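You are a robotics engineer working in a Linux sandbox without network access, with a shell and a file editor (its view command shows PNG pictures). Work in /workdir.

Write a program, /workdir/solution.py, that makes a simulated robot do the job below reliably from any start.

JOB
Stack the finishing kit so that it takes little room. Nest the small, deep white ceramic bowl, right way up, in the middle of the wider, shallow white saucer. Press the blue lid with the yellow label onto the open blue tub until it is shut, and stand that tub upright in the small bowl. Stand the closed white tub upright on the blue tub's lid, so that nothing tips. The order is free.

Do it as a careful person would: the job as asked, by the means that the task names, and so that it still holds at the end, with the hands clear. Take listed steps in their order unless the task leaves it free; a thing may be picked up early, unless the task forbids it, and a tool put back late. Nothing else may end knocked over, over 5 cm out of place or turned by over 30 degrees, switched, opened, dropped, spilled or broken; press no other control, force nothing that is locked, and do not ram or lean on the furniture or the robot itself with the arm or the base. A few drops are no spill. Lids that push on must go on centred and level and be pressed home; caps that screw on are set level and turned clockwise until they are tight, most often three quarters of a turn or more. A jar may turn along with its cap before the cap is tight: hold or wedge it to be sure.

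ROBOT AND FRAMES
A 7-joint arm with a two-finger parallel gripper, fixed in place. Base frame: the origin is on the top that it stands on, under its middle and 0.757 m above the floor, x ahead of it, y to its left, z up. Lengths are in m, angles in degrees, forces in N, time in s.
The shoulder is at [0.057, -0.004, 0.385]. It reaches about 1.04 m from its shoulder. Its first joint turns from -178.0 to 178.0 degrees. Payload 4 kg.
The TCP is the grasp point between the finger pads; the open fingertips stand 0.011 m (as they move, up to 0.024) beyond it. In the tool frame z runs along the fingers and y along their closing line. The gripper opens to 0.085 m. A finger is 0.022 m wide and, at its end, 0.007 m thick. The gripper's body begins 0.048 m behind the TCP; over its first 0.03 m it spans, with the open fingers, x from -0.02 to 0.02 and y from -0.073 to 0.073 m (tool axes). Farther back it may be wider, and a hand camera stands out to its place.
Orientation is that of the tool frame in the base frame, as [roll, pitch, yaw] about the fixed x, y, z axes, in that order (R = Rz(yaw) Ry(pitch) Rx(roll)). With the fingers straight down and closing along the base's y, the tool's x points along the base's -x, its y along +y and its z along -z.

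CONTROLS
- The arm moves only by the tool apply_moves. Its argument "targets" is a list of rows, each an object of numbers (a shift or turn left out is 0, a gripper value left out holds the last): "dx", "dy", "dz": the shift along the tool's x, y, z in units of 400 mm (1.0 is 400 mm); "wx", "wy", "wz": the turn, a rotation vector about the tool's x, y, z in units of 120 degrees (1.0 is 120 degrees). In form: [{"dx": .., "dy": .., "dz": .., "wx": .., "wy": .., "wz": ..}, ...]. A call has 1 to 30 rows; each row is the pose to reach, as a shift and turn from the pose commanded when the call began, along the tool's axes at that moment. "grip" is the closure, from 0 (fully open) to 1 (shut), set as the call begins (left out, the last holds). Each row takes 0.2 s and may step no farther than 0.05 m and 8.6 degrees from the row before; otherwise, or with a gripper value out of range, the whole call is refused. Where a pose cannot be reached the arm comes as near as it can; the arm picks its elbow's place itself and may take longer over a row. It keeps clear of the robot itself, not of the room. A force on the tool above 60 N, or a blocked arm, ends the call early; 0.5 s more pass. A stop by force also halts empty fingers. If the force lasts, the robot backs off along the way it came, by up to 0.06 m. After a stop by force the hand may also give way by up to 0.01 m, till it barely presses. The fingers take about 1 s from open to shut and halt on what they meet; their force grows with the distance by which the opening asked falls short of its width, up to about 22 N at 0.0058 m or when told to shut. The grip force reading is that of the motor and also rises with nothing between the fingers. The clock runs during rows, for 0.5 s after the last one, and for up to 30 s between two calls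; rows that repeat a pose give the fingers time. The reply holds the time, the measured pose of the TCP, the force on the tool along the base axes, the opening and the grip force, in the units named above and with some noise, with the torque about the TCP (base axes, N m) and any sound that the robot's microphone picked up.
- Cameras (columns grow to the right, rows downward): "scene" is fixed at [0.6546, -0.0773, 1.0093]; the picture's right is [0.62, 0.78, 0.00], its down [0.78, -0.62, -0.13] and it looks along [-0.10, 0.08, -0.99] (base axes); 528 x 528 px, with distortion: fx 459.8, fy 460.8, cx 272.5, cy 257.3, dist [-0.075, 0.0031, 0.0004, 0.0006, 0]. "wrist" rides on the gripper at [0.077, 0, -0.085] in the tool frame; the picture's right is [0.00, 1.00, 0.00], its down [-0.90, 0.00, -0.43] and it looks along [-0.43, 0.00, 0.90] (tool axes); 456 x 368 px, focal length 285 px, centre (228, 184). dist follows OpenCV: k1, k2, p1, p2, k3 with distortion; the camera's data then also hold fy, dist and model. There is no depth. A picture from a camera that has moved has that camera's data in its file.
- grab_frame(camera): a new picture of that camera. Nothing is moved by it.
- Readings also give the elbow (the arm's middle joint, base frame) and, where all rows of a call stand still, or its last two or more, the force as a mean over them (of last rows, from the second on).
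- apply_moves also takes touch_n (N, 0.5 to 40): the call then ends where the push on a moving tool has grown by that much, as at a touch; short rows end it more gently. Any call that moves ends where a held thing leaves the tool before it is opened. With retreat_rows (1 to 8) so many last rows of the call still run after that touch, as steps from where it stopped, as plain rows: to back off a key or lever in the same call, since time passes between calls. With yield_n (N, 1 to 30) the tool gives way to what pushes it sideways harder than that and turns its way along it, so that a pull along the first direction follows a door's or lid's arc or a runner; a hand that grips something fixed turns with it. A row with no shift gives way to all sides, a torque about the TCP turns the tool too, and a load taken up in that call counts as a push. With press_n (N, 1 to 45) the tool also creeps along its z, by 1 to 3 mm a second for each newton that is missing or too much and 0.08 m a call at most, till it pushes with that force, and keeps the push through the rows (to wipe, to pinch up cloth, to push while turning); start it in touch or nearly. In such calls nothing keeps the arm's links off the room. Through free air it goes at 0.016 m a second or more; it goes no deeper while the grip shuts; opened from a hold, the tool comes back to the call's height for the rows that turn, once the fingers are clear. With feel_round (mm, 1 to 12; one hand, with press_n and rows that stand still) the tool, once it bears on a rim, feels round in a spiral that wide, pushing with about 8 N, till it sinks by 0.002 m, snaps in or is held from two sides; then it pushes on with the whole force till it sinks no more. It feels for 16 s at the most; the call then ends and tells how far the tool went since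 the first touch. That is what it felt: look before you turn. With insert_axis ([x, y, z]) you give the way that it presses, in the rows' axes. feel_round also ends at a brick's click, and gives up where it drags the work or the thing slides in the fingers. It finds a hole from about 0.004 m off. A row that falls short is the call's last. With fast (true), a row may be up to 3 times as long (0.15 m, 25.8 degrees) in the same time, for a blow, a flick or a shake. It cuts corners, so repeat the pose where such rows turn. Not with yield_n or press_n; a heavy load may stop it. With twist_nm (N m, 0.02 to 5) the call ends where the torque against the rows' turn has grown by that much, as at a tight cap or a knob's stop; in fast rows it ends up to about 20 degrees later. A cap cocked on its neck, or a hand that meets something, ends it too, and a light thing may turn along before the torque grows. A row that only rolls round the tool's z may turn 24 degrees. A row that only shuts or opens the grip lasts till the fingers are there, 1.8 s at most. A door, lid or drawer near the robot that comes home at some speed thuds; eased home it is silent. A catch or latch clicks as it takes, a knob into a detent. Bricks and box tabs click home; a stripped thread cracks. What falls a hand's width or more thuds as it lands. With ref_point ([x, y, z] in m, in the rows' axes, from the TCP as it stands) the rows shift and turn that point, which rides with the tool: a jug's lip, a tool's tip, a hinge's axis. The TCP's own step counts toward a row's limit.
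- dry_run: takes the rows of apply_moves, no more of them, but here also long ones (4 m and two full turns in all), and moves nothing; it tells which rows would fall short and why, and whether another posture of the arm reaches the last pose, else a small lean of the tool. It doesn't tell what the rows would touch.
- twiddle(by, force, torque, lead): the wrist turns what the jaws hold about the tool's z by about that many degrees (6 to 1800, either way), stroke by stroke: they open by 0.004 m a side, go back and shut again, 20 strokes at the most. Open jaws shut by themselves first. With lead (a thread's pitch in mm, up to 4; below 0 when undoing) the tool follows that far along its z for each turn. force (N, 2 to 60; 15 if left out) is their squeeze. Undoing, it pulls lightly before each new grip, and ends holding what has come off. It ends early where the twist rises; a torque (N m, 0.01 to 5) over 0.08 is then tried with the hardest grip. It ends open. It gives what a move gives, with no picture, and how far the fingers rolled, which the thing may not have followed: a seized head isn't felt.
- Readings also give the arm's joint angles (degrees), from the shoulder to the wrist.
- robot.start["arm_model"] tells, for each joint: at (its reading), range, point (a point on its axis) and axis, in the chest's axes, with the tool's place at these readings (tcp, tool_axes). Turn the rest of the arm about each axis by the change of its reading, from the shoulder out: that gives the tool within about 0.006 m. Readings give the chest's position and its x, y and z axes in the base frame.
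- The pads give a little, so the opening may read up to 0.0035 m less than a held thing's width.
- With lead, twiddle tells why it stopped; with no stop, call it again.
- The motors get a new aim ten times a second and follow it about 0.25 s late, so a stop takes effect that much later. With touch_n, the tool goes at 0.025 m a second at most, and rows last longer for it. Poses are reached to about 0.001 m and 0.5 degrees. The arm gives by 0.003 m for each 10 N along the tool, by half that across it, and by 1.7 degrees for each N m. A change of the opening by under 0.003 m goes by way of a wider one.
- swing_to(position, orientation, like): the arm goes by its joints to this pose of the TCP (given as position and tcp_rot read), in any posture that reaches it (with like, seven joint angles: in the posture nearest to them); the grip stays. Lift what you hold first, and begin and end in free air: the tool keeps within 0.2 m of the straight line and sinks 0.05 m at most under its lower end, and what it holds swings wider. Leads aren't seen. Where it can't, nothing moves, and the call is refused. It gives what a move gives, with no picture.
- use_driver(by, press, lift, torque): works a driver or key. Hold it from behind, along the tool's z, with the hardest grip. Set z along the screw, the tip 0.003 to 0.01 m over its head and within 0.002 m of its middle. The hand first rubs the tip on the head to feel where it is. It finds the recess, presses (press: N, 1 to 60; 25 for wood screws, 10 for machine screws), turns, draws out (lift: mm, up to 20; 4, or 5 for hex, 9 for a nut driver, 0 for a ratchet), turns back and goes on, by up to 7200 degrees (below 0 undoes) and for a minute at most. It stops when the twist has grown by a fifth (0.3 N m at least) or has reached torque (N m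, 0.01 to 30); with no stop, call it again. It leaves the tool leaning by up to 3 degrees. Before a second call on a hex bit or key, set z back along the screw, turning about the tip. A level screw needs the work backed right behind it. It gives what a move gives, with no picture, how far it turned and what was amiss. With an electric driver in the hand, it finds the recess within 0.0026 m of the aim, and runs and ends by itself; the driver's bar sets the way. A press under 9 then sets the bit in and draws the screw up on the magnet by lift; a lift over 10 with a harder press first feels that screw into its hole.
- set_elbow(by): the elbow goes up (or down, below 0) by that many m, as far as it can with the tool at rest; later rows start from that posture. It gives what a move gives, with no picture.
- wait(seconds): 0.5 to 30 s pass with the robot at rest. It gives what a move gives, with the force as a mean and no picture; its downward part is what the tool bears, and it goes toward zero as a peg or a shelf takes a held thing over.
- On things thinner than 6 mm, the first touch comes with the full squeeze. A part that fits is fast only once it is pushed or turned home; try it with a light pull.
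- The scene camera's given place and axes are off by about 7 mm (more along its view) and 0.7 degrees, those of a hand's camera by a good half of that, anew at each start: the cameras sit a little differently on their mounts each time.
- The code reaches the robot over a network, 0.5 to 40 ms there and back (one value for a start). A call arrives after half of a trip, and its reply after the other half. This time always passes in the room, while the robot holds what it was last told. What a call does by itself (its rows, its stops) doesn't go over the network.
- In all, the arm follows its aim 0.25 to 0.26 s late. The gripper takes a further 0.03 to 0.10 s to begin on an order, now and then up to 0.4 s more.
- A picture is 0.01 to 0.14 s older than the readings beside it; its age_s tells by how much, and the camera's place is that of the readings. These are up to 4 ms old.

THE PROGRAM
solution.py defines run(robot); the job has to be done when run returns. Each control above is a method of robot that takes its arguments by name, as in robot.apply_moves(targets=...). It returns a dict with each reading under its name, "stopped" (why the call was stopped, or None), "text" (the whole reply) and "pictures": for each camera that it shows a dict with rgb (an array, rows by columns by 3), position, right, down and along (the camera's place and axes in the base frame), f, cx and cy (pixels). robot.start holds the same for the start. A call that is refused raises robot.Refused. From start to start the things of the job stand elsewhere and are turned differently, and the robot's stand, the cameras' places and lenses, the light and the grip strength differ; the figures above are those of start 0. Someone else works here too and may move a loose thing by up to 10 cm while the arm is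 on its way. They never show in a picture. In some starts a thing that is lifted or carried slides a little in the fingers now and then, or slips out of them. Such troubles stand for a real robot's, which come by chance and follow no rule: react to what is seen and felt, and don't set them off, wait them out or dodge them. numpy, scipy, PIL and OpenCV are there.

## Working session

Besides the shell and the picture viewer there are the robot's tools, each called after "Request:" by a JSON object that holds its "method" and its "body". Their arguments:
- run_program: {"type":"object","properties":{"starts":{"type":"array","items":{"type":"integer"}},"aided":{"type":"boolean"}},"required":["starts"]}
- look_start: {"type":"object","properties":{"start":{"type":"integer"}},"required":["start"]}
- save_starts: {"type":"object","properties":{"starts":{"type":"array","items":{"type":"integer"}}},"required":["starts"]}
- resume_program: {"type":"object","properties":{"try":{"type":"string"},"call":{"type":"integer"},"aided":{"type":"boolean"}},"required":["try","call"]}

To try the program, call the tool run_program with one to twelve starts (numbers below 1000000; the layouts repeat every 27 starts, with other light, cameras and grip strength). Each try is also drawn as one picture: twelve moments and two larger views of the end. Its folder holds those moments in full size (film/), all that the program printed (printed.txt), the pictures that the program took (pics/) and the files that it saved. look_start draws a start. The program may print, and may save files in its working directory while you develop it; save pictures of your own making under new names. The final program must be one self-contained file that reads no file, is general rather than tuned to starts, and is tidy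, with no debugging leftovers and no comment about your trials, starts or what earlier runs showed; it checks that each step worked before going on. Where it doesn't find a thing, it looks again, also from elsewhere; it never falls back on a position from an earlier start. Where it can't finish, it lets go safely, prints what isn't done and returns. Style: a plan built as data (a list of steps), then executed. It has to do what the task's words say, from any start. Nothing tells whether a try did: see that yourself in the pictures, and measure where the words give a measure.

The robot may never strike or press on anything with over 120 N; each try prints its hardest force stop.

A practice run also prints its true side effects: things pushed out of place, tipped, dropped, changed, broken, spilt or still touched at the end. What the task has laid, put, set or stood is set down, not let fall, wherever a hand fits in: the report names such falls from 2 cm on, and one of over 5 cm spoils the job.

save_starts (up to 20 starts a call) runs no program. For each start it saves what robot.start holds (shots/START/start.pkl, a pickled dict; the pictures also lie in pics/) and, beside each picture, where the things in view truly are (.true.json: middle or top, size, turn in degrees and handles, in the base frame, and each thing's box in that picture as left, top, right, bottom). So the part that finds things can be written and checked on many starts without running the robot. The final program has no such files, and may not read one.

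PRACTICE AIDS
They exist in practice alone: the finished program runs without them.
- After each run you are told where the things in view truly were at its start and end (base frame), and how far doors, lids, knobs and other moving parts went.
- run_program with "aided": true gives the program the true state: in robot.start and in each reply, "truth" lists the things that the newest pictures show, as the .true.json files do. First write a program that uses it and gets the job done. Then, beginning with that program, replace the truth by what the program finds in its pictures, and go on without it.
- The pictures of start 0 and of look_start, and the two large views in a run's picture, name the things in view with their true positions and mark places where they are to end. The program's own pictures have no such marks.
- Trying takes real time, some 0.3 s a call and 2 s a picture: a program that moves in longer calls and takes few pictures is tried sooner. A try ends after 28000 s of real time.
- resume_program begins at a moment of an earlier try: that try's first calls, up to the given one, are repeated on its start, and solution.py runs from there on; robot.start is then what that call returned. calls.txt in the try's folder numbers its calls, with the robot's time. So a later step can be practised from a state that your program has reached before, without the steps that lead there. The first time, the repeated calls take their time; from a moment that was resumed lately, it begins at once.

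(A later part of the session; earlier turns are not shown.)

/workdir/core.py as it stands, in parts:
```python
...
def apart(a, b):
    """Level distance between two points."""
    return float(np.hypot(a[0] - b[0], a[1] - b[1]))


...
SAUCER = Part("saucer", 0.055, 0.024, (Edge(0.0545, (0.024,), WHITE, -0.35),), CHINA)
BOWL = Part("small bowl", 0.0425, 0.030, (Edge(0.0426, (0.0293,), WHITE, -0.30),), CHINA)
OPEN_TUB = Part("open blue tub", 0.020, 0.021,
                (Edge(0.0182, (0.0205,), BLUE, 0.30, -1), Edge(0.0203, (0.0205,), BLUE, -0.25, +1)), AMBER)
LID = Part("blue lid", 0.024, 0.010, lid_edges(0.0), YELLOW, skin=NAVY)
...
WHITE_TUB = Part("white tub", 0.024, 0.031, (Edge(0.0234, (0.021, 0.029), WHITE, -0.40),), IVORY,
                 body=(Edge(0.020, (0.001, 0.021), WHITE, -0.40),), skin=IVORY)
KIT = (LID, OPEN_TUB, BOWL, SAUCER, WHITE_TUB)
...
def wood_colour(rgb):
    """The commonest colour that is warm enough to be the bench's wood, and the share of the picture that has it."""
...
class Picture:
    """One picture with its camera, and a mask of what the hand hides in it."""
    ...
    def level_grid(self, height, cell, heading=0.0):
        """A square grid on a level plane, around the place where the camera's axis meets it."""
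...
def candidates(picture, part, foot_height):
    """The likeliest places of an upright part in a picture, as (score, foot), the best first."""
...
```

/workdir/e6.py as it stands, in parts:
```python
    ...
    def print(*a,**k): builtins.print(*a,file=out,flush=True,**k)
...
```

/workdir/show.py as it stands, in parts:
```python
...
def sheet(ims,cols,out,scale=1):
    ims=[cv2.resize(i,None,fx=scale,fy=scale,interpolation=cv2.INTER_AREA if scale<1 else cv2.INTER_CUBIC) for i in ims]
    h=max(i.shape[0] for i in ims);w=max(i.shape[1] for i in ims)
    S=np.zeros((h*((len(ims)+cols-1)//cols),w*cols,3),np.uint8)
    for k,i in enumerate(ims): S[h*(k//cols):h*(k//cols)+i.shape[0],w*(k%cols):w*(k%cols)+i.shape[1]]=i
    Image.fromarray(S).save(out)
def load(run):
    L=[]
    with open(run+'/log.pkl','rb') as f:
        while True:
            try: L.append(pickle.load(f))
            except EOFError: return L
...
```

Request:
{"method": "run_program", "body": {"starts": [216,218,219,220,223,225]}}

```text
start 216: the program ran to its end; ended at 401 s after 242 calls; force stops 0; side effects: none; picture: runs/020_start216/film.png
truly, at the start (base frame, m): dip dish middle [0.84, -0.078, 0.015], turned -100.0 degrees; trinket dish middle [0.636, -0.077, 0.012], turned -90.0 degrees; flux tub middle [0.761, 0.231, 0.011], turned 107.0 degrees; flux tub lid middle [0.77, 0.17, 0.005], turned 0.0 degrees; wax tub lid middle [0.48, 0.0, 0.026], turned 0.0 degrees; guitar pick middle [0.621, 0.188, 0.004], turned 40.0 degrees
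truly, at the end (base frame, m): dip dish middle [0.638, -0.077, 0.023], turned -121.0 degrees; trinket dish middle [0.636, -0.077, 0.012], turned -90.0 degrees; wax tub lid middle [0.64, -0.079, 0.067], turned -8.0 degrees; guitar pick middle [0.621, 0.188, 0.004], turned 40.0 degrees
truly, parts that move: bass tailpiece stud turns from -720 (shut) to 720 (open) degrees: -0 at the start, -0 to -0 on the way, -0 at the end; tailpiece slides from -3 (shut) to 3 (open) mm: 0 at the start, 0 to 0 on the way, 0 at the end; treble tailpiece stud turns from -720 (shut) to 720 (open) degrees: -0 at the start, -0 to -0 on the way, -0 at the end; guitar volume knob turns from 0 (shut) to 300 (open) degrees: 300 at the start, 300 to 300 on the way, 300 at the end; guitar tone knob turns from 0 (shut) to 300 (open) degrees: 300 at the start, 300 to 300 on the way, 300 at the end; guitar bass-cut knob turns from 0 (shut) to 300 (open) degrees: 0 at the start, 0 to 0 on the way, 0 at the end; pickup switch turns from -20 (shut) to 20 (open) degrees: 20 at the start, 20 to 20 on the way, 20 at the end; capo lever turns from 0 (shut) to 25 (open) degrees: -0 at the start, -0 to -0 on the way, -0 at the end

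start 218: the program ran to its end; ended at 310 s after 190 calls; force stops 0; side effects: none; picture: runs/020_start218/film.png
truly, at the start (base frame, m): dip dish middle [0.728, 0.599, 0.012], turned 117.0 degrees; trinket dish middle [0.781, 0.196, 0.009], turned -79.0 degrees; flux tub middle [0.615, 0.438, 0.008], turned 113.0 degrees; flux tub lid middle [0.63, 0.37, 0.002], turned 90.0 degrees; amplifier power switch middle [0.151, 0.525, 0.2], turned to -18.0 degrees (shut -18.0, open 18.0); amplifier volume knob middle [0.146, 0.462, 0.196], turned to 135.0 degrees (shut 0.0, open 270.0); amplifier gain knob middle [0.146, 0.4, 0.196], turned to 135.0 degrees (shut 0.0, open 270.0); input jack plug middle [0.148, 0.348, 0.196], turned 90.0 degrees; practice amplifier middle [0.12, 0.44, 0.093], turned 90.0 degrees; soldering heat knob middle [0.216, 0.647, 0.08], turned to 0.0 degrees (shut 0.0, open 270.0); white wax dauber middle [0.28, 0.545, 0.032], turned 90.0 degrees; grey oil dauber middle [0.34, 0.55, 0.032], turned 90.0 degrees; soldering station middle [0.19, 0.665, 0.035], turned 90.0 degrees; microfibre cloth middle [0.322, 0.407, 0.0]; practice amplifier cord middle [-0.01, 0.559, 0.02]; soldering iron middle [0.382, 0.635, 0.031], turned 90.0 degrees
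truly, at the end (base frame, m): dip dish middle [0.781, 0.197, 0.02], turned 95.0 degrees; trinket dish middle [0.781, 0.196, 0.009], turned -79.0 degrees; wax tub lid middle [0.78, 0.197, 0.064], turned 170.0 degrees; guitar pick middle [0.612, 0.222, 0.001], turned 130.0 degrees; rosewood offcut middle [0.48, 0.39, 0.001], turned 86.0 degrees; bass tailpiece stud middle [0.402, -0.052, 0.076], turned to -0.0 degrees (shut -720.0, open 720.0); brown flux dauber middle [0.635, 0.535, 0.032], turned 90.0 degrees
truly, parts that move: amplifier power switch turns from -18 (shut) to 18 (open) degrees: -18 at the start, -18 to -18 on the way, -18 at the end; amplifier volume knob turns from 0 (shut) to 270 (open) degrees: 135 at the start, 135 to 135 on the way, 135 at the end; amplifier gain knob turns from 0 (shut) to 270 (open) degrees: 135 at the start, 135 to 135 on the way, 135 at the end; soldering heat knob turns from 0 (shut) to 270 (open) degrees: 0 at the start, 0 to 0 on the way, 0 at the end; bass tailpiece stud turns from -720 (shut) to 720 (open) degrees: -0 at the start, -0 to -0 on the way, -0 at the end; tailpiece slides from -3 (shut) to 3 (open) mm: 0 at the start, 0 to 0 on the way, 0 at the end; treble tailpiece stud turns from -720 (shut) to 720 (open) degrees: -0 at the start, -0 to -0 on the way, -0 at the end

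start 219: the program ran to its end; ended at 339 s after 213 calls; force stops 0; side effects: none; picture: runs/020_start219/film.png
truly, at the start (base frame, m): dip dish middle [0.817, 0.012, 0.015], turned -136.0 degrees; trinket dish middle [0.546, -0.102, 0.012], turned 9.0 degrees; flux tub middle [0.789, 0.211, 0.011], turned 39.0 degrees; wax tub middle [0.43, 0.0, 0.014], turned 0.0 degrees; flux tub lid middle [0.72, 0.17, 0.005], turned 0.0 degrees; tailpiece middle [0.302, 0.44, 0.076], slid to 0.0 (shut -0.003, open 0.003); guitar pick middle [0.571, 0.188, 0.004], turned 40.0 degrees; guitar volume knob middle [0.326, 0.52, 0.078], turned to 300.0 degrees (shut 0.0, open 300.0); guitar jack plug middle [0.555, 0.474, 0.01], turned 0.0 degrees; guitar bass-cut knob middle [0.363, 0.559, 0.071], turned to 0.0 degrees (shut 0.0, open 300.0); guitar tone knob middle [0.303, 0.565, 0.074], turned to 300.0 degrees (shut 0.0, open 300.0); guitar strap middle [0.198, 0.309, 0.009]; electric guitar middle [-0.042, 0.467, 0.047], turned -5.0 degrees; rosewood offcut middle [0.74, 0.32, 0.004], turned -4.0 degrees; wax tub lid middle [0.43, 0.0, 0.026], turned 0.0 degrees; notched straightedge middle [0.162, 0.279, 0.004], turned -15.0 degrees
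truly, at the end (base frame, m): dip dish middle [0.547, -0.102, 0.023], turned -140.0 degrees; trinket dish middle [0.546, -0.102, 0.012], turned 9.0 degrees; wax tub middle [0.549, -0.102, 0.055], turned -12.0 degrees; flux tub lid middle [0.548, -0.102, 0.036], turned -26.0 degrees; wax tub lid middle [0.549, -0.102, 0.067], turned -12.0 degrees; guitar pick middle [0.571, 0.188, 0.004], turned 40.0 degrees
truly, parts that move: tailpiece slides from -3 (shut) to 3 (open) mm: 0 at the start, 0 to 0 on the way, 0 at the end; guitar volume knob turns from 0 (shut) to 300 (open) degrees: 300 at the start, 300 to 300 on the way, 300 at the end; guitar bass-cut knob turns from 0 (shut) to 300 (open) degrees: 0 at the start, 0 to 0 on the way, 0 at the end; guitar tone knob turns from 0 (shut) to 300 (open) degrees: 300 at the start, 300 to 300 on the way, 300 at the end

start 220: the program ran to its end; ended at 369 s after 227 calls; force stops 0; side effects: amp was pushed out of place; picture: runs/020_start220/film.png
truly, at the start (base frame, m): dip dish middle [1.029, -0.002, 0.015], turned 118.0 degrees; trinket dish middle [0.687, -0.095, 0.012], turned -13.0 degrees; flux tub middle [0.702, 0.233, 0.011], turned -5.0 degrees; flux tub lid middle [0.77, 0.17, 0.005], turned 0.0 degrees; wax tub lid middle [0.48, 0.0, 0.026], turned 0.0 degrees
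truly, at the end (base frame, m): dip dish middle [0.689, -0.096, 0.023], turned 118.0 degrees; trinket dish middle [0.687, -0.095, 0.012], turned -13.0 degrees; wax tub lid middle [0.69, -0.095, 0.067], turned -9.0 degrees; guitar pick middle [0.621, 0.188, 0.004], turned 40.0 degrees
truly, parts that move: tailpiece slides from -3 (shut) to 3 (open) mm: 0 at the start, 0 to 0 on the way, 0 at the end; amplifier gain knob turns from 0 (shut) to 270 (open) degrees: 135 at the start, 135 to 135 on the way, 135 at the end; amplifier volume knob turns from 0 (shut) to 270 (open) degrees: 135 at the start, 135 to 135 on the way, 135 at the end; guitar bass-cut knob turns from 0 (shut) to 300 (open) degrees: 0 at the start, 0 to 0 on the way, 0 at the end; guitar volume knob turns from 0 (shut) to 300 (open) degrees: 300 at the start, 300 to 300 on the way, 300 at the end; guitar tone knob turns from 0 (shut) to 300 (open) degrees: 300 at the start, 300 to 300 on the way, 300 at the end; soldering heat knob turns from 0 (shut) to 270 (open) degrees: 0 at the start, 0 to 0 on the way, 0 at the end; amplifier power switch turns from -18 (shut) to 18 (open) degrees: -18 at the start, -18 to -18 on the way, -18 at the end

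start 223: the program ran to its end; ended at 322 s after 201 calls; force stops 0; side effects: none; picture: runs/020_start223/film.png
truly, at the start (base frame, m): dip dish middle [0.732, 0.553, 0.012], turned 87.0 degrees; trinket dish middle [0.897, 0.26, 0.009], turned 114.0 degrees; flux tub middle [0.451, 0.521, 0.008], turned 69.0 degrees; wax tub middle [0.8, 0.08, 0.011], turned 90.0 degrees; flux tub lid middle [0.63, 0.37, 0.002], turned 90.0 degrees; bass tailpiece stud middle [0.402, -0.052, 0.076], turned to -0.0 degrees (shut -720.0, open 720.0); tailpiece middle [0.36, -0.048, 0.073], slid to 0.0 (shut -0.003, open 0.003); guitar strap middle [0.491, -0.152, 0.006]; notched straightedge middle [0.521, -0.188, 0.001], turned 75.0 degrees; treble tailpiece stud middle [0.318, -0.045, 0.076], turned to -0.0 degrees (shut -720.0, open 720.0); electric guitar middle [0.333, -0.392, 0.044], turned 85.0 degrees; guitar volume knob middle [0.28, -0.023, 0.075], turned to 300.0 degrees (shut 0.0, open 300.0); capo lever middle [0.527, -0.308, 0.007], turned to -0.0 degrees (shut 0.0, open 25.0); capo middle [0.523, -0.306, 0.008], turned 75.0 degrees; guitar tone knob middle [0.235, -0.047, 0.071], turned to 300.0 degrees (shut 0.0, open 300.0); wax tub lid middle [0.8, 0.08, 0.023], turned 90.0 degrees
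truly, at the end (base frame, m): dip dish middle [0.897, 0.26, 0.02], turned 65.0 degrees; trinket dish middle [0.897, 0.26, 0.009], turned 114.0 degrees; wax tub middle [0.897, 0.261, 0.052], turned 162.0 degrees; flux tub lid middle [0.897, 0.261, 0.033], turned 74.0 degrees; wax tub lid middle [0.897, 0.261, 0.064], turned 162.0 degrees; guitar pick middle [0.612, 0.222, 0.001], turned 130.0 degrees; brown flux dauber middle [0.635, 0.535, 0.032], turned 90.0 degrees
truly, parts that move: bass tailpiece stud turns from -720 (shut) to 720 (open) degrees: -0 at the start, -0 to -0 on the way, -0 at the end; tailpiece slides from -3 (shut) to 3 (open) mm: 0 at the start, 0 to 0 on the way, 0 at the end; treble tailpiece stud turns from -720 (shut) to 720 (open) degrees: -0 at the start, -0 to -0 on the way, -0 at the end; guitar volume knob turns from 0 (shut) to 300 (open) degrees: 300 at the start, 300 to 300 on the way, 300 at the end; capo lever turns from 0 (shut) to 25 (open) degrees: -0 at the start, -0 to -0 on the way, -0 at the end; guitar tone knob turns from 0 (shut) to 300 (open) degrees: 300 at the start, 300 to 300 on the way, 300 at the end; amplifier power switch turns from -18 (shut) to 18 (open) degrees: -18 at the start, -18 to -18 on the way, -18 at the end; amplifier volume knob turns from 0 (shut) to 270 (open) degrees: 135 at the start, 135 to 135 on the way, 135 at the end

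start 225: the program ran to its end; ended at 348 s after 215 calls; force stops 0; side effects: none; picture: runs/020_start225/film.png
truly, at the start (base frame, m): dip dish middle [0.818, -0.006, 0.015], turned 86.0 degrees; trinket dish middle [0.69, -0.093, 0.012], turned 108.0 degrees; flux tub middle [0.881, 0.236, 0.011], turned -89.0 degrees; wax tub middle [0.53, 0.0, 0.014], turned 0.0 degrees; flux tub lid middle [0.82, 0.17, 0.005], turned 0.0 degrees; wax tub lid middle [0.53, 0.0, 0.026], turned 0.0 degrees
truly, at the end (base frame, m): dip dish middle [0.69, -0.092, 0.023], turned 54.0 degrees; trinket dish middle [0.69, -0.093, 0.012], turned 108.0 degrees; flux tub lid middle [0.69, -0.092, 0.036], turned -20.0 degrees; wax tub lid middle [0.69, -0.091, 0.067], turned -8.0 degrees; guitar pick middle [0.671, 0.188, 0.004], turned 40.0 degrees
truly, parts that move: bass tailpiece stud turns from -720 (shut) to 720 (open) degrees: -0 at the start, -0 to -0 on the way, -0 at the end; tailpiece slides from -3 (shut) to 3 (open) mm: 0 at the start, 0 to 0 on the way, 0 at the end; treble tailpiece stud turns from -720 (shut) to 720 (open) degrees: -0 at the start, -0 to -0 on the way, -0 at the end; soldering heat knob turns from 0 (shut) to 270 (open) degrees: 0 at the start, 0 to 0 on the way, 0 at the end
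Trying again: the small bowl is not where it was.
```

View /workdir/runs/020_start220/film.png

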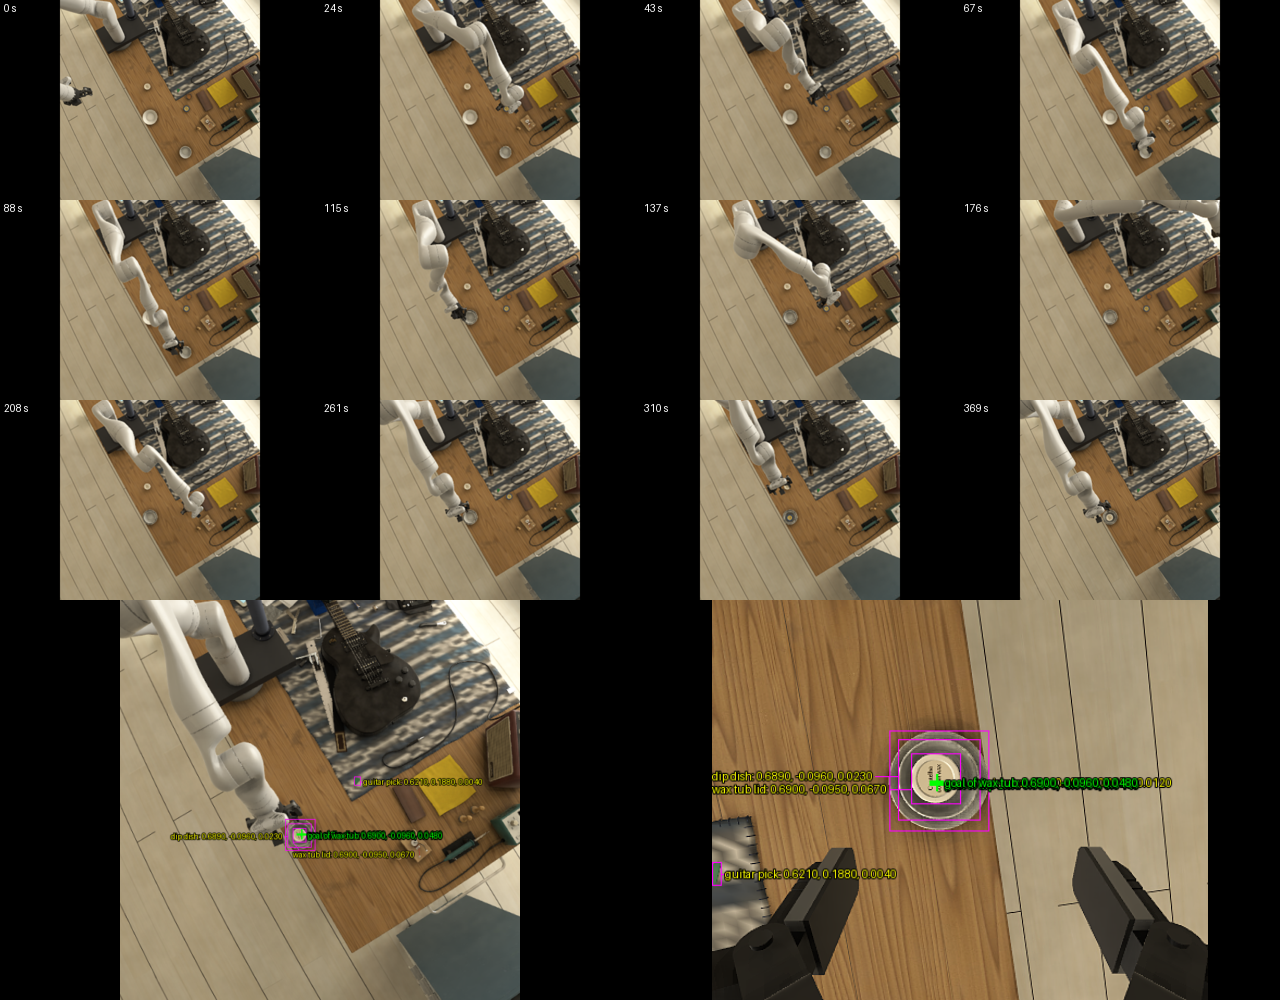

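```bash
cd /workdir && ls runs/020_start220 runs/020_start220/film; cat runs/020_start220/printed.txt; head -40 runs/020_start220/calls.txt | cut -c1-220; cat t31.py; cat src/dev.py
```

```text
runs/020_start220:
calls.txt
film
film.png
pics
printed.txt
solution.py

runs/020_start220/film:
00_0s.png
01_24s.png
02_43s.png
03_67s.png
04_88s.png
05_115s.png
06_137s.png
07_176s.png
08_208s.png
09_261s.png
10_310s.png
11_369s.png
1 5.7 s apply_moves
2 13.7 s swing_to
3 17.2 s apply_moves
4 17.2 s grab_frame
5 18.8 s apply_moves
6 18.8 s grab_frame
7 20.6 s apply_moves
8 20.6 s grab_frame
9 24.1 s apply_moves
10 24.1 s grab_frame
11 26.3 s apply_moves
12 28.0 s apply_moves
13 29.8 s apply_moves
14 30.5 s apply_moves
15 30.5 s grab_frame
16 32.6 s apply_moves
17 34.3 s apply_moves
18 36.2 s apply_moves
19 37.9 s apply_moves
20 39.0 s apply_moves
21 39.1 s grab_frame
22 42.6 s apply_moves
23 42.6 s grab_frame
24 46.1 s apply_moves
25 46.1 s grab_frame
26 48.3 s apply_moves
27 50.8 s set_elbow
28 52.6 s apply_moves
29 54.3 s apply_moves
30 56.0 s apply_moves
31 57.0 s apply_moves
32 57.0 s grab_frame
33 59.0 s apply_moves
34 60.8 s apply_moves
35 62.5 s apply_moves
36 62.5 s grab_frame
37 67.0 s apply_moves
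38 67.0 s grab_frame
39 68.5 s apply_moves
40 68.6 s grab_frame
import re,glob,numpy as np,sys
for f in sorted(glob.glob('runs/0[0-9][0-9]*/trace.txt')):
    if f<'runs/'+sys.argv[1]: continue
    Q=[(int(m[1]),eval(m[2])) for m in re.finditer(r'^(\d+) \w+ t.* q (\[.*?\])',open(f).read(),re.M)]
    n=np.array([q[0] for q in Q]); q=np.array([q[1] for q in Q])
    flag=(np.abs(q[:,2])>55)|(q[:,1]>95)
    print(f[5:-10],'q2max',q[:,1].max(),'|q3|max',np.abs(q[:,2]).max(),'q6min',q[:,5].min(),'n(q6<5)',(q[:,5]<5).sum(),'leant' if 'leant' in open(f).read() else '',n[flag][:8].tolist() if flag.any() else '')


import pickle as _pk, time as _time, traceback as _tb, builtins as _bi, sys as _sys
NAMES={'small bowl':('dip dish',.015),'saucer':('trinket dish',.012),'open blue tub':('flux tub',.0105),'blue lid':('flux tub lid',.005),'shut blue tub':('flux tub lid',.020),'white tub':('wax tub lid',.026)}
class Spy:
    """development wrapper: logs calls and keeps pictures with the truth"""
    def __init__(s, robot):
        s._r=robot; s.start=robot.start; s.Refused=robot.Refused; s.last=robot.start; s.n=0; s.truth={}
        s.f=open('log.pkl','wb'); _pk.dump(('start',robot.start,robot.start),s.f); s.calls=open('trace.txt','w')
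    def __getattr__(s, name):
        fn=getattr(s._r,name)
        def call(**k):
            x=fn(**k); s.n+=1
            if name=='grab_frame':
                f=_sys._getframe(2); tag=f.f_code.co_name; part=f.f_locals.get('part') or f.f_locals.get('onto') or f.f_back.f_locals.get('part')
                tag+=' '+(part.name if part else '')
                _pk.dump((f'{s.n} {tag}',x,s.last),s.f); s.f.flush(); s.truth={t['name']:t for t in x.get('truth',[])}
                _bi.print(s.n,'pic',k['camera'],tag,file=s.calls)
            elif 'position' in x:
                s.last=x
                extra=[l[:110] for l in x['text'].split('\n') if l.split(':')[0] not in ('clock','position','tcp_rot','wrist_force','ft_torque','grip_width','finger_force','joint angles','elbow','chest position','chest axes','mean force') and 'joints allow' not in l]
                _bi.print(s.n,name[:5],'t%.1f'%x['clock'],x['position'],'F',x['wrist_force'],'w',x['grip_width'],{a:round(b,2) for a,b in k.items() if a in('grip','touch_n','press_n')} or '','q',[int(q) for q in x['joint angles']],extra or '',file=s.calls)
            s.calls.flush()
            return x
        return call
_run=run
def run(robot):
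    spy=Spy(robot); out=open('out.txt','w'); G=globals()
    def log(*a):
        for f in (out,spy.calls): _bi.print('   #',spy.n,*a,file=f,flush=True)
    def mm(v): return np.round(np.asarray(v)*1000,1).tolist()
    def off(part,pose):
        t=spy.truth.get(NAMES[part.name][0])
        return f"err {mm(pose.p+pose.R[:,2]*NAMES[part.name][1]-t['centre'])} tt {t['tilt']}" if t else ''
    def wrap(owner,name,after):
        fn=owner[name] if isinstance(owner,dict) else getattr(owner,name)
        def w(*a,**k):
            r=fn(*a,**k); after(r,*a,**k); return r
        owner.__setitem__(name,w) if isinstance(owner,dict) else setattr(owner,name,w)
    ms=[]
    wrap(G,'measure',lambda r,*a,**k: ms.append(r))
    def a_sight(r,pics,part,*a,**k):
        r=r.pose
        log(_sys._getframe(3).f_code.co_name,_sys._getframe(2).f_code.co_name,part.name,*((mm(r.p),'tilt %.1f'%r.tilt,off(part,r)) if r else ['NONE']),[(round(float(m.support),2),round(float(m.in_view),2)) for m in ms]); ms.clear()
    wrap(G,'sight',a_sight)
    wrap(G,'fit_mount',lambda r,*a: (log('MOUNT',mm(r[0][:3]),np.degrees(r[0][3:]).round(2),'foot',mm(r[1]),off(LID,Pose(r[1])),'miss %.2f'%r[2]),_pk.dump(r,open('mount.pkl','wb'))))
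    def a_grip(r,h,step,source,seat):
        log('GRIP',step.part.name,'lean %.0f'%np.degrees(np.arctan2(r[0].R[0,2],np.hypot(*r[0].R[1:,2]))),'swing %.0f'%(r[1]-h.arm.bearing(source.p)),[np.round(h.best_heading(r[0],f,h.grounds(f.p),hand_points(step.grip.wide)),2).tolist() for f in (source,seat)])
        np.savez_compressed('map%d.npz'%spy.n,h=h.bench.heights)
    wrap(Handler,'choose_grip',a_grip)
    wrap(G,'cheapest',lambda r,ch,c: len(r)>2 and log('RIGHT from %.0f lean %.0f heading %.0f end %.0f'%(_sys._getframe(2).f_locals['lying'].tilt,np.degrees(np.arcsin(r[0].R[0,2])),r[1],r[2]),'tilt %.0f'%r[3].tilt,mm(r[3].p)))
    wrap(Handler,'peek',lambda r,h,onto: log('held',mm(h.load.now.p-h.load.held.p),'turned',h.load.held.twist_to(h.load.now).round(1),off(h.load.part,h.arm.pose@h.load.now)))
    def a_lower(r,arm,*a,**k):
        f=_sys._getframe(2).f_locals
        if 'final' in f: log('LOWER',r,a,'off seat',mm(arm.pose.p-f['final'].p),'snap',arm.snapped)
    wrap(Arm,'lower',a_lower)
    errs=[]
    wrap(Arm,'_take',lambda r,arm,route,pace: pace<.03 and log('CARRY z',mm([p.p[2] for p in route[::3]]),'bend',mm(np.cross(unit(route[-1].p-route[0].p+1e-9),route[len(route)//2].p-route[0].p)[2])))
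    wrap(Arm,'follow',lambda r,arm,path,pace: errs.append(np.r_[arm.pose.p-path[-1].p,np.linalg.norm(arm.pose.twist_to(path[-1]))/1000]))
    wrap(Job,'is_done',lambda r,j,step: log('DONE?',step.task,r))
    if STRESS:
        import zlib; rng=np.random.default_rng(zlib.crc32(robot.start['pictures']['scene']['rgb'].tobytes())); dropped=set(); take=Arm._take
        def t2(arm,route,pace):
            f=_sys._getframe(2).f_locals
            if pace<.03 and _sys._getframe(3).f_code.co_name=='place' and f['load'].part not in dropped:
                load=f['load']; dropped.add(load.part)
                if rng.random()<STRESS:
                    share=rng.uniform(-.07,.04); end=route[-1]; fw=(end@load.now).R[:,0]
                    cut=route[:max(2,len(route)+int(share*100))] if share<0 else route+[end.shifted(fw*share)]
                    take(arm,cut,pace); log('STRESS drop',load.part.name,'%.3f'%share,mm((arm.pose@load.now).p)); arm.grip(load.grip.width+.006); arm.grip(0); raise Setback('stress drop')
            take(arm,route,pace)
        Arm._take=t2
    G['print']=lambda *a:(log('PRINT',*a),_bi.print(*a))
    t=_time.process_time()
    try: _run(spy)
    except Exception: log(_tb.format_exc()); raise
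    log('move errors mean',mm(np.mean(errs,0)),'std',mm(np.std(errs,0)),'cpu %.0f'%(_time.process_time()-t),'clock',spy.last['clock']); np.save('errs.npy',errs)
STRESS=0
```

```bash
cd /workdir && awk '$2>128 && $2<215' runs/020_start220/calls.txt | paste - - - - ; ls runs/020_start220/pics | head -100 | paste - - - - - - - -; cat show.py
```

```text
78 129.5 s apply_moves	79 129.5 s grab_frame	80 135.2 s apply_moves	81 135.2 s grab_frame
82 136.7 s apply_moves	83 136.8 s grab_frame	84 138.5 s apply_moves	85 138.5 s grab_frame
86 141.8 s apply_moves	87 143.5 s apply_moves	88 145.4 s apply_moves	89 147.1 s apply_moves
90 148.4 s apply_moves	91 148.4 s grab_frame	92 150.0 s apply_moves	93 150.0 s grab_frame
94 151.8 s apply_moves	95 151.8 s grab_frame	96 155.4 s apply_moves	97 157.5 s apply_moves
98 159.6 s apply_moves	99 164.9 s swing_to	100 169.7 s apply_moves	101 169.7 s grab_frame
102 171.2 s apply_moves	103 171.3 s grab_frame	104 173.0 s apply_moves	105 173.0 s grab_frame
106 176.3 s apply_moves	107 181.5 s swing_to	108 181.6 s grab_frame	109 183.9 s apply_moves
110 185.7 s apply_moves	111 187.2 s apply_moves	112 187.2 s grab_frame	113 188.8 s apply_moves
114 188.8 s grab_frame	115 190.6 s apply_moves	116 190.6 s grab_frame	117 195.1 s apply_moves
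118 195.1 s grab_frame	119 196.7 s apply_moves	120 196.7 s grab_frame	121 198.5 s apply_moves
122 198.5 s grab_frame	123 202.7 s apply_moves	124 205.0 s apply_moves	125 205.1 s grab_frame
126 207.5 s apply_moves	127 207.5 s grab_frame	128 210.4 s apply_moves	129 210.4 s grab_frame
130 212.5 s apply_moves	131 212.5 s grab_frame	132 214.6 s apply_moves	
000_scene.json	000_scene.png	000_wrist.json	000_wrist.png	006_wrist.json	006_wrist.png	009_wrist.json	009_wrist.png
011_wrist.json	011_wrist.png	014_wrist.json	014_wrist.png	020_wrist.json	020_wrist.png	027_wrist.json	027_wrist.png
030_wrist.json	030_wrist.png	032_wrist.json	032_wrist.png	041_wrist.json	041_wrist.png	046_wrist.json	046_wrist.png
049_wrist.json	049_wrist.png	051_wrist.json	051_wrist.png	053_wrist.json	053_wrist.png	056_wrist.json	056_wrist.png
058_wrist.json	058_wrist.png	060_wrist.json	060_wrist.png	067_wrist.json	067_wrist.png	069_wrist.json	069_wrist.png
072_wrist.json	072_wrist.png	074_wrist.json	074_wrist.png	084_wrist.json	084_wrist.png	094_wrist.json	094_wrist.png
096_wrist.json	096_wrist.png	099_wrist.json	099_wrist.png	101_wrist.json	101_wrist.png	104_wrist.json	104_wrist.png
106_wrist.json	106_wrist.png	113_wrist.json	113_wrist.png	115_wrist.json	115_wrist.png	117_wrist.json	117_wrist.png
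125_wrist.json	125_wrist.png	127_wrist.json	127_wrist.png	129_wrist.json	129_wrist.png	133_scene.json	133_scene.png
137_wrist.json	137_wrist.png	139_wrist.json	139_wrist.png	141_wrist.json	141_wrist.png	144_wrist.json	144_wrist.png
146_wrist.json	146_wrist.png	148_wrist.json	148_wrist.png	151_wrist.json	151_wrist.png	154_wrist.json	154_wrist.png
156_wrist.json	156_wrist.png	158_wrist.json	158_wrist.png	161_wrist.json	161_wrist.png	171_wrist.json	171_wrist.png
173_wrist.json	173_wrist.png	175_wrist.json	175_wrist.png				
import pickle,sys,numpy as np,cv2
from PIL import Image
def sheet(ims,cols,out,scale=1):
    ims=[cv2.resize(i,None,fx=scale,fy=scale,interpolation=cv2.INTER_AREA if scale<1 else cv2.INTER_CUBIC) for i in ims]
    h=max(i.shape[0] for i in ims);w=max(i.shape[1] for i in ims)
    S=np.zeros((h*((len(ims)+cols-1)//cols),w*cols,3),np.uint8)
    for k,i in enumerate(ims): S[h*(k//cols):h*(k//cols)+i.shape[0],w*(k%cols):w*(k%cols)+i.shape[1]]=i
    Image.fromarray(S).save(out)
def load(run):
    L=[]
    with open(run+'/log.pkl','rb') as f:
        while True:
            try: L.append(pickle.load(f))
            except EOFError: return L
if __name__=='__main__':
    L=load(sys.argv[1]); names=sys.argv[2:]; ims=[]; seen=set()
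    for n,x,last in L[1:]:
        tag=n.split(' ',1)[1]
        if (tag in names and tag not in seen) or n.split(' ')[0] in names:
            seen.add(tag)
            i=list(x['pictures'].values())[0]['rgb'].copy(); cv2.putText(i,n,(5,15),0,.5,(255,0,0),1); ims.append(i)
    sheet(ims,min(3,len(ims)),'v/a.png')
```

View /workdir/runs/020_start220/film/07_176s.png

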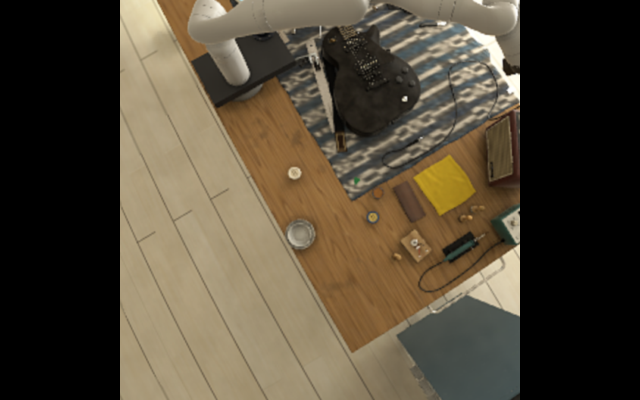

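```bash
cd /workdir && python3 - <<'E'
import json,numpy as np,glob
from PIL import Image
from show import sheet
ims=[]
for n in ['000_scene','106_wrist','113_wrist','117_wrist','125_wrist','129_wrist','133_scene','137_wrist','144_wrist']:
    j=json.load(open(f'runs/020_start220/pics/{n}.json')); print(n,{k:np.round(j[k],3).tolist() for k in ('position','along')})
    ims.append(np.array(Image.open(f'runs/020_start220/pics/{n}.png').convert('RGB')))
sheet(ims,3,'v/a.png',.85)
E
cat runs/020_start220/pics/000_scene.json; ls shots | wc -l; ls shots | head -100 | paste -s
```

```text
000_scene {'position': [0.738, -0.022, 1.082], 'along': [-0.122, 0.071, -0.99]}
106_wrist {'position': [0.779, 0.148, 0.299], 'along': [-0.08, -0.019, -0.997]}
113_wrist {'position': [0.644, 0.736, 0.259], 'along': [0.346, 0.387, -0.855]}
117_wrist {'position': [0.68, 0.706, 0.258], 'along': [0.333, 0.399, -0.854]}
125_wrist {'position': [0.631, 0.723, 0.398], 'along': [0.249, 0.29, -0.924]}
129_wrist {'position': [0.671, 0.691, 0.399], 'along': [0.243, 0.294, -0.925]}
133_scene {'position': [0.738, -0.022, 1.082], 'along': [-0.122, 0.071, -0.99]}
137_wrist {'position': [0.694, 0.256, 0.439], 'along': [-0.073, -0.024, -0.997]}
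144_wrist {'position': [0.696, 0.26, 0.311], 'along': [-0.075, -0.029, -0.997]}
{"position": [0.7379, -0.0215, 1.0824], "right": [0.5012, 0.8653, 0.0], "down": [0.8566, -0.4962, -0.1414], "along": [-0.1224, 0.0709, -0.9899], "f": 378.3, "cx": 272.5, "cy": 257.3, "fy": 379.1, "dist": [-0.075, 0.0031, 0.0004, 0.0006, 0], "model": "radial", "age_s": 0.022}40
0	1	10	11	12	13	14	15	16	17	18	19	2	20	21	22	23	24	25	26	27	28	29	3	30	31	32	33	34	35	36	37	38	39	4	5	6	7	8	9
```

View /workdir/v/a.png

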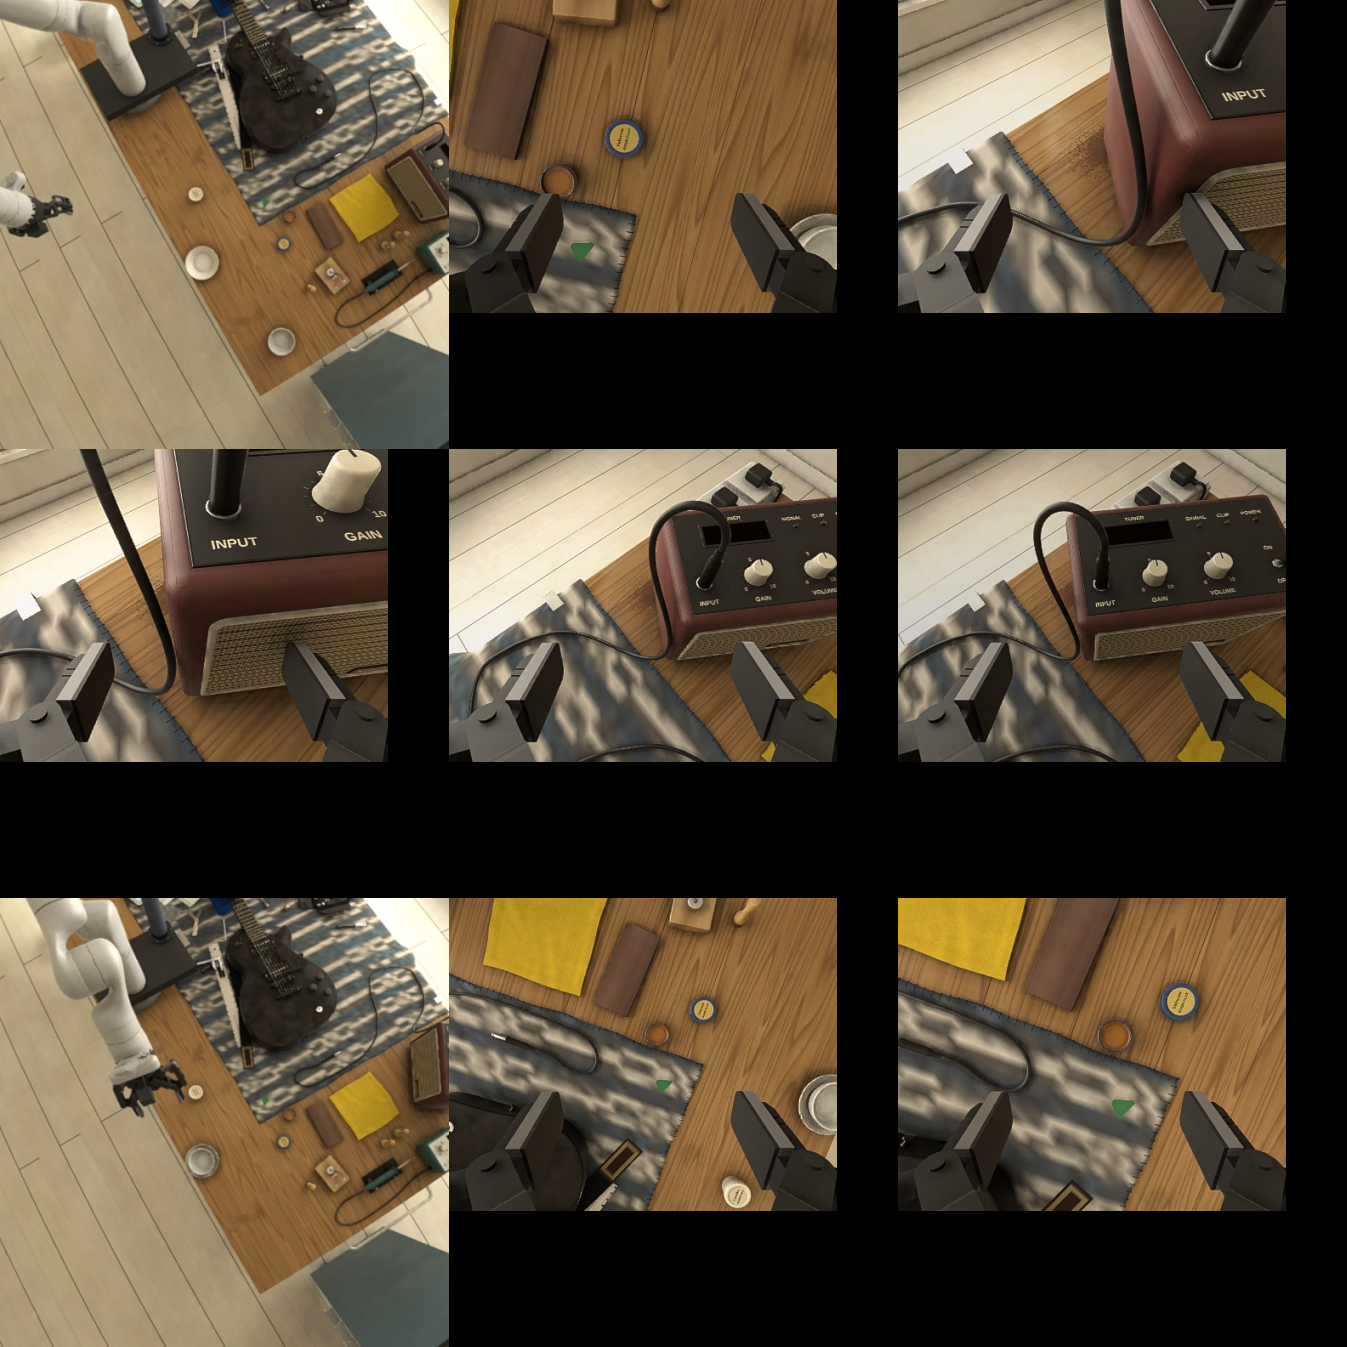

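Request:
{"method": "save_starts", "body": {"starts": [40,41,42,43,44,45,46,47,48,49,50,51,52,53,54,55,56,57,58,59]}}

```text
shots/40: start.pkl, pics/000_scene.true.json, pics/000_wrist.true.json
shots/41: start.pkl, pics/000_scene.true.json, pics/000_wrist.true.json
shots/42: start.pkl, pics/000_scene.true.json, pics/000_wrist.true.json
shots/43: start.pkl, pics/000_scene.true.json, pics/000_wrist.true.json
shots/44: start.pkl, pics/000_scene.true.json, pics/000_wrist.true.json
shots/45: start.pkl, pics/000_scene.true.json, pics/000_wrist.true.json
shots/46: start.pkl, pics/000_scene.true.json, pics/000_wrist.true.json
shots/47: start.pkl, pics/000_scene.true.json, pics/000_wrist.true.json
shots/48: start.pkl, pics/000_scene.true.json, pics/000_wrist.true.json
shots/49: start.pkl, pics/000_scene.true.json, pics/000_wrist.true.json
shots/50: start.pkl, pics/000_scene.true.json, pics/000_wrist.true.json
shots/51: start.pkl, pics/000_scene.true.json, pics/000_wrist.true.json
shots/52: start.pkl, pics/000_scene.true.json, pics/000_wrist.true.json
shots/53: start.pkl, pics/000_scene.true.json, pics/000_wrist.true.json
shots/54: start.pkl, pics/000_scene.true.json, pics/000_wrist.true.json
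shots/55: start.pkl, pics/000_scene.true.json, pics/000_wrist.true.json
shots/56: start.pkl, pics/000_scene.true.json, pics/000_wrist.true.json
shots/57: start.pkl, pics/000_scene.true.json, pics/000_wrist.true.json
shots/58: start.pkl, pics/000_scene.true.json, pics/000_wrist.true.json
shots/59: start.pkl, pics/000_scene.true.json, pics/000_wrist.true.json
```

Request:
{"method": "save_starts", "body": {"starts": [60,61,62,63,64,65,66,67,68,69,70,71,72,73,74,75,76,77,78,79]}}

```text
shots/60: start.pkl, pics/000_scene.true.json, pics/000_wrist.true.json
shots/61: start.pkl, pics/000_scene.true.json, pics/000_wrist.true.json
shots/62: start.pkl, pics/000_scene.true.json, pics/000_wrist.true.json
shots/63: start.pkl, pics/000_scene.true.json, pics/000_wrist.true.json
shots/64: start.pkl, pics/000_scene.true.json, pics/000_wrist.true.json
shots/65: start.pkl, pics/000_scene.true.json, pics/000_wrist.true.json
shots/66: start.pkl, pics/000_scene.true.json, pics/000_wrist.true.json
shots/67: start.pkl, pics/000_scene.true.json, pics/000_wrist.true.json
shots/68: start.pkl, pics/000_scene.true.json, pics/000_wrist.true.json
shots/69: start.pkl, pics/000_scene.true.json, pics/000_wrist.true.json
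shots/70: start.pkl, pics/000_scene.true.json, pics/000_wrist.true.json
shots/71: start.pkl, pics/000_scene.true.json, pics/000_wrist.true.json
shots/72: start.pkl, pics/000_scene.true.json, pics/000_wrist.true.json
shots/73: start.pkl, pics/000_scene.true.json, pics/000_wrist.true.json
shots/74: start.pkl, pics/000_scene.true.json, pics/000_wrist.true.json
shots/75: start.pkl, pics/000_scene.true.json, pics/000_wrist.true.json
shots/76: start.pkl, pics/000_scene.true.json, pics/000_wrist.true.json
shots/77: start.pkl, pics/000_scene.true.json, pics/000_wrist.true.json
shots/78: start.pkl, pics/000_scene.true.json, pics/000_wrist.true.json
shots/79: start.pkl, pics/000_scene.true.json, pics/000_wrist.true.json
```

Request:
{"method": "save_starts", "body": {"starts": [80,81,82,83,84,85,86,87,88,89,90,91,92,93,94,95,96,97,98,220]}}

```text
shots/80: start.pkl, pics/000_scene.true.json, pics/000_wrist.true.json
shots/81: start.pkl, pics/000_scene.true.json, pics/000_wrist.true.json
shots/82: start.pkl, pics/000_scene.true.json, pics/000_wrist.true.json
shots/83: start.pkl, pics/000_scene.true.json, pics/000_wrist.true.json
shots/84: start.pkl, pics/000_scene.true.json, pics/000_wrist.true.json
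shots/85: start.pkl, pics/000_scene.true.json, pics/000_wrist.true.json
shots/86: start.pkl, pics/000_scene.true.json, pics/000_wrist.true.json
shots/87: start.pkl, pics/000_scene.true.json, pics/000_wrist.true.json
shots/88: start.pkl, pics/000_scene.true.json, pics/000_wrist.true.json
shots/89: start.pkl, pics/000_scene.true.json, pics/000_wrist.true.json
shots/90: start.pkl, pics/000_scene.true.json, pics/000_wrist.true.json
shots/91: start.pkl, pics/000_scene.true.json, pics/000_wrist.true.json
shots/92: start.pkl, pics/000_scene.true.json, pics/000_wrist.true.json
shots/93: start.pkl, pics/000_scene.true.json, pics/000_wrist.true.json
shots/94: start.pkl, pics/000_scene.true.json, pics/000_wrist.true.json
shots/95: start.pkl, pics/000_scene.true.json, pics/000_wrist.true.json
shots/96: start.pkl, pics/000_scene.true.json, pics/000_wrist.true.json
shots/97: start.pkl, pics/000_scene.true.json, pics/000_wrist.true.json
shots/98: start.pkl, pics/000_scene.true.json, pics/000_wrist.true.json
shots/220: start.pkl, pics/000_scene.true.json, pics/000_wrist.true.json
```

```bash
cd /workdir && ls shots/220 shots/220/pics; python3 -c "
import json;d=json.load(open([f for f in __import__('glob').glob('shots/220/pics/*scene*.true.json')][0]));print(type(d));print(str(d)[:900])"
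```

```text
shots/220:
pics
start.pkl

shots/220/pics:
000_scene.json
000_scene.png
000_scene.true.json
000_wrist.json
000_wrist.png
000_wrist.true.json
<class 'dict'>
{'time_s': 0.0, 'things': [{'name': 'dip dish', 'centre': [1.029, -0.002, 0.015], 'size': [0.085, 0.083, 0.03], 'yaw': 118.0, 'tilt': 0, 'foot_top_z': [0.0, 0.03], 'box': [315, 386, 347, 419]}, {'name': 'trinket dish', 'centre': [0.687, -0.095, 0.012], 'size': [0.11, 0.11, 0.024], 'yaw': -13.0, 'tilt': 0, 'foot_top_z': [0.0, 0.024], 'box': [218, 289, 257, 330]}, {'name': 'flux tub', 'centre': [0.702, 0.233, 0.011], 'size': [0.04, 0.04, 0.021], 'yaw': -5.0, 'tilt': 0, 'foot_top_z': [0.0, 0.021], 'box': [333, 247, 348, 262]}, {'name': 'flux tub lid', 'centre': [0.77, 0.17, 0.005], 'size': [0.048, 0.048, 0.01], 'yaw': 0.0, 'tilt': 0, 'foot_top_z': [0.0, 0.01], 'box': [326, 278, 342, 295]}, {'name': 'wax tub lid', 'centre': [0.48, 0.0, 0.026], 'size': [0.048, 0.048, 0.01], 'yaw': 0.0, 'tilt': 0, 'foot_top_z': [0.022, 0.031], 'box': [222, 221, 239, 237]}]}
```

```bash
cd /workdir && cat > t33.py <<'E'
import pickle,json,glob,numpy as np,sys
from core import *
N={BOWL:'dip dish',SAUCER:'trinket dish',OPEN_TUB:'flux tub',LID:'flux tub lid',WHITE_TUB:'wax tub lid'}
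T={}; tall={}
S=sorted(int(s.split('/')[1]) for s in glob.glob('shots/*'))
for s in S:
    for t in json.load(open(f'shots/{s}/pics/000_scene.true.json'))['things']:
        T.setdefault(s%27,{}).setdefault(t['name'],t['centre'])
        if 'foot_top_z' in t: tall[t['name']]=max(tall.get(t['name'],0),t['foot_top_z'][1])
print({k:v for k,v in tall.items() if v>.09})
D={p:[] for p in KIT}
for s in S:
    st=pickle.load(open(f'shots/{s}/start.pkl','rb')); d=st['pictures']['scene']
    pic=Picture(d,wood_colour(d['rgb'])[0]); wa=pic.level_grid(0,.02).mean(axis=(0,1))
    for p in KIT:
        c=candidates(pic,p,0); t=T[s%27].get(N[p])
        if t is None: print(s,p.name,'no truth'); continue
        D[p].append((apart(wa,t),apart(t,T[s%27]['flux tub lid'])))
        if not c or apart(c[0][1],t)>.03: print(s,s%27,p.name,'true from wa %.2f'%apart(wa,t),[(round(a,2),round(apart(b,t),2),round(apart(b,wa),2)) for a,b in c])
for p in KIT: print(p.name,np.round(np.max(D[p],0),2),np.round(np.mean(D[p],0),2))
E
OMP_NUM_THREADS=1 python3 t33.py
```

```text
{'input jack plug': 0.235, 'practice amplifier': 0.19, 'electric guitar': 0.092}
2 white tub no truth
7 white tub no truth
15 white tub no truth
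26 white tub no truth
29 white tub no truth
34 white tub no truth
38 11 open blue tub true from wa 0.12 [(0.39, 0.95, 0.94), (0.36, 0.0, 0.12), (0.27, 0.98, 0.97)]
42 white tub no truth
53 white tub no truth
56 white tub no truth
61 white tub no truth
69 white tub no truth
71 17 open blue tub true from wa 0.30 [(0.87, 0.03, 0.32)]
71 17 white tub true from wa 0.14 [(1.0, 0.03, 0.11), (0.65, 0.73, 0.7), (0.63, 0.39, 0.26)]
80 white tub no truth
83 white tub no truth
88 white tub no truth
96 white tub no truth
220 4 open blue tub true from wa 0.21 [(0.78, 0.62, 0.82), (0.7, 0.01, 0.21)]
blue lid [0.36 0.  ] [0.2 0. ]
open blue tub [0.41 0.26] [0.27 0.11]
small bowl [0.48 0.39] [0.34 0.27]
saucer [0.39 0.33] [0.16 0.23]
white tub [0.36 0.34] [0.16 0.34]
```

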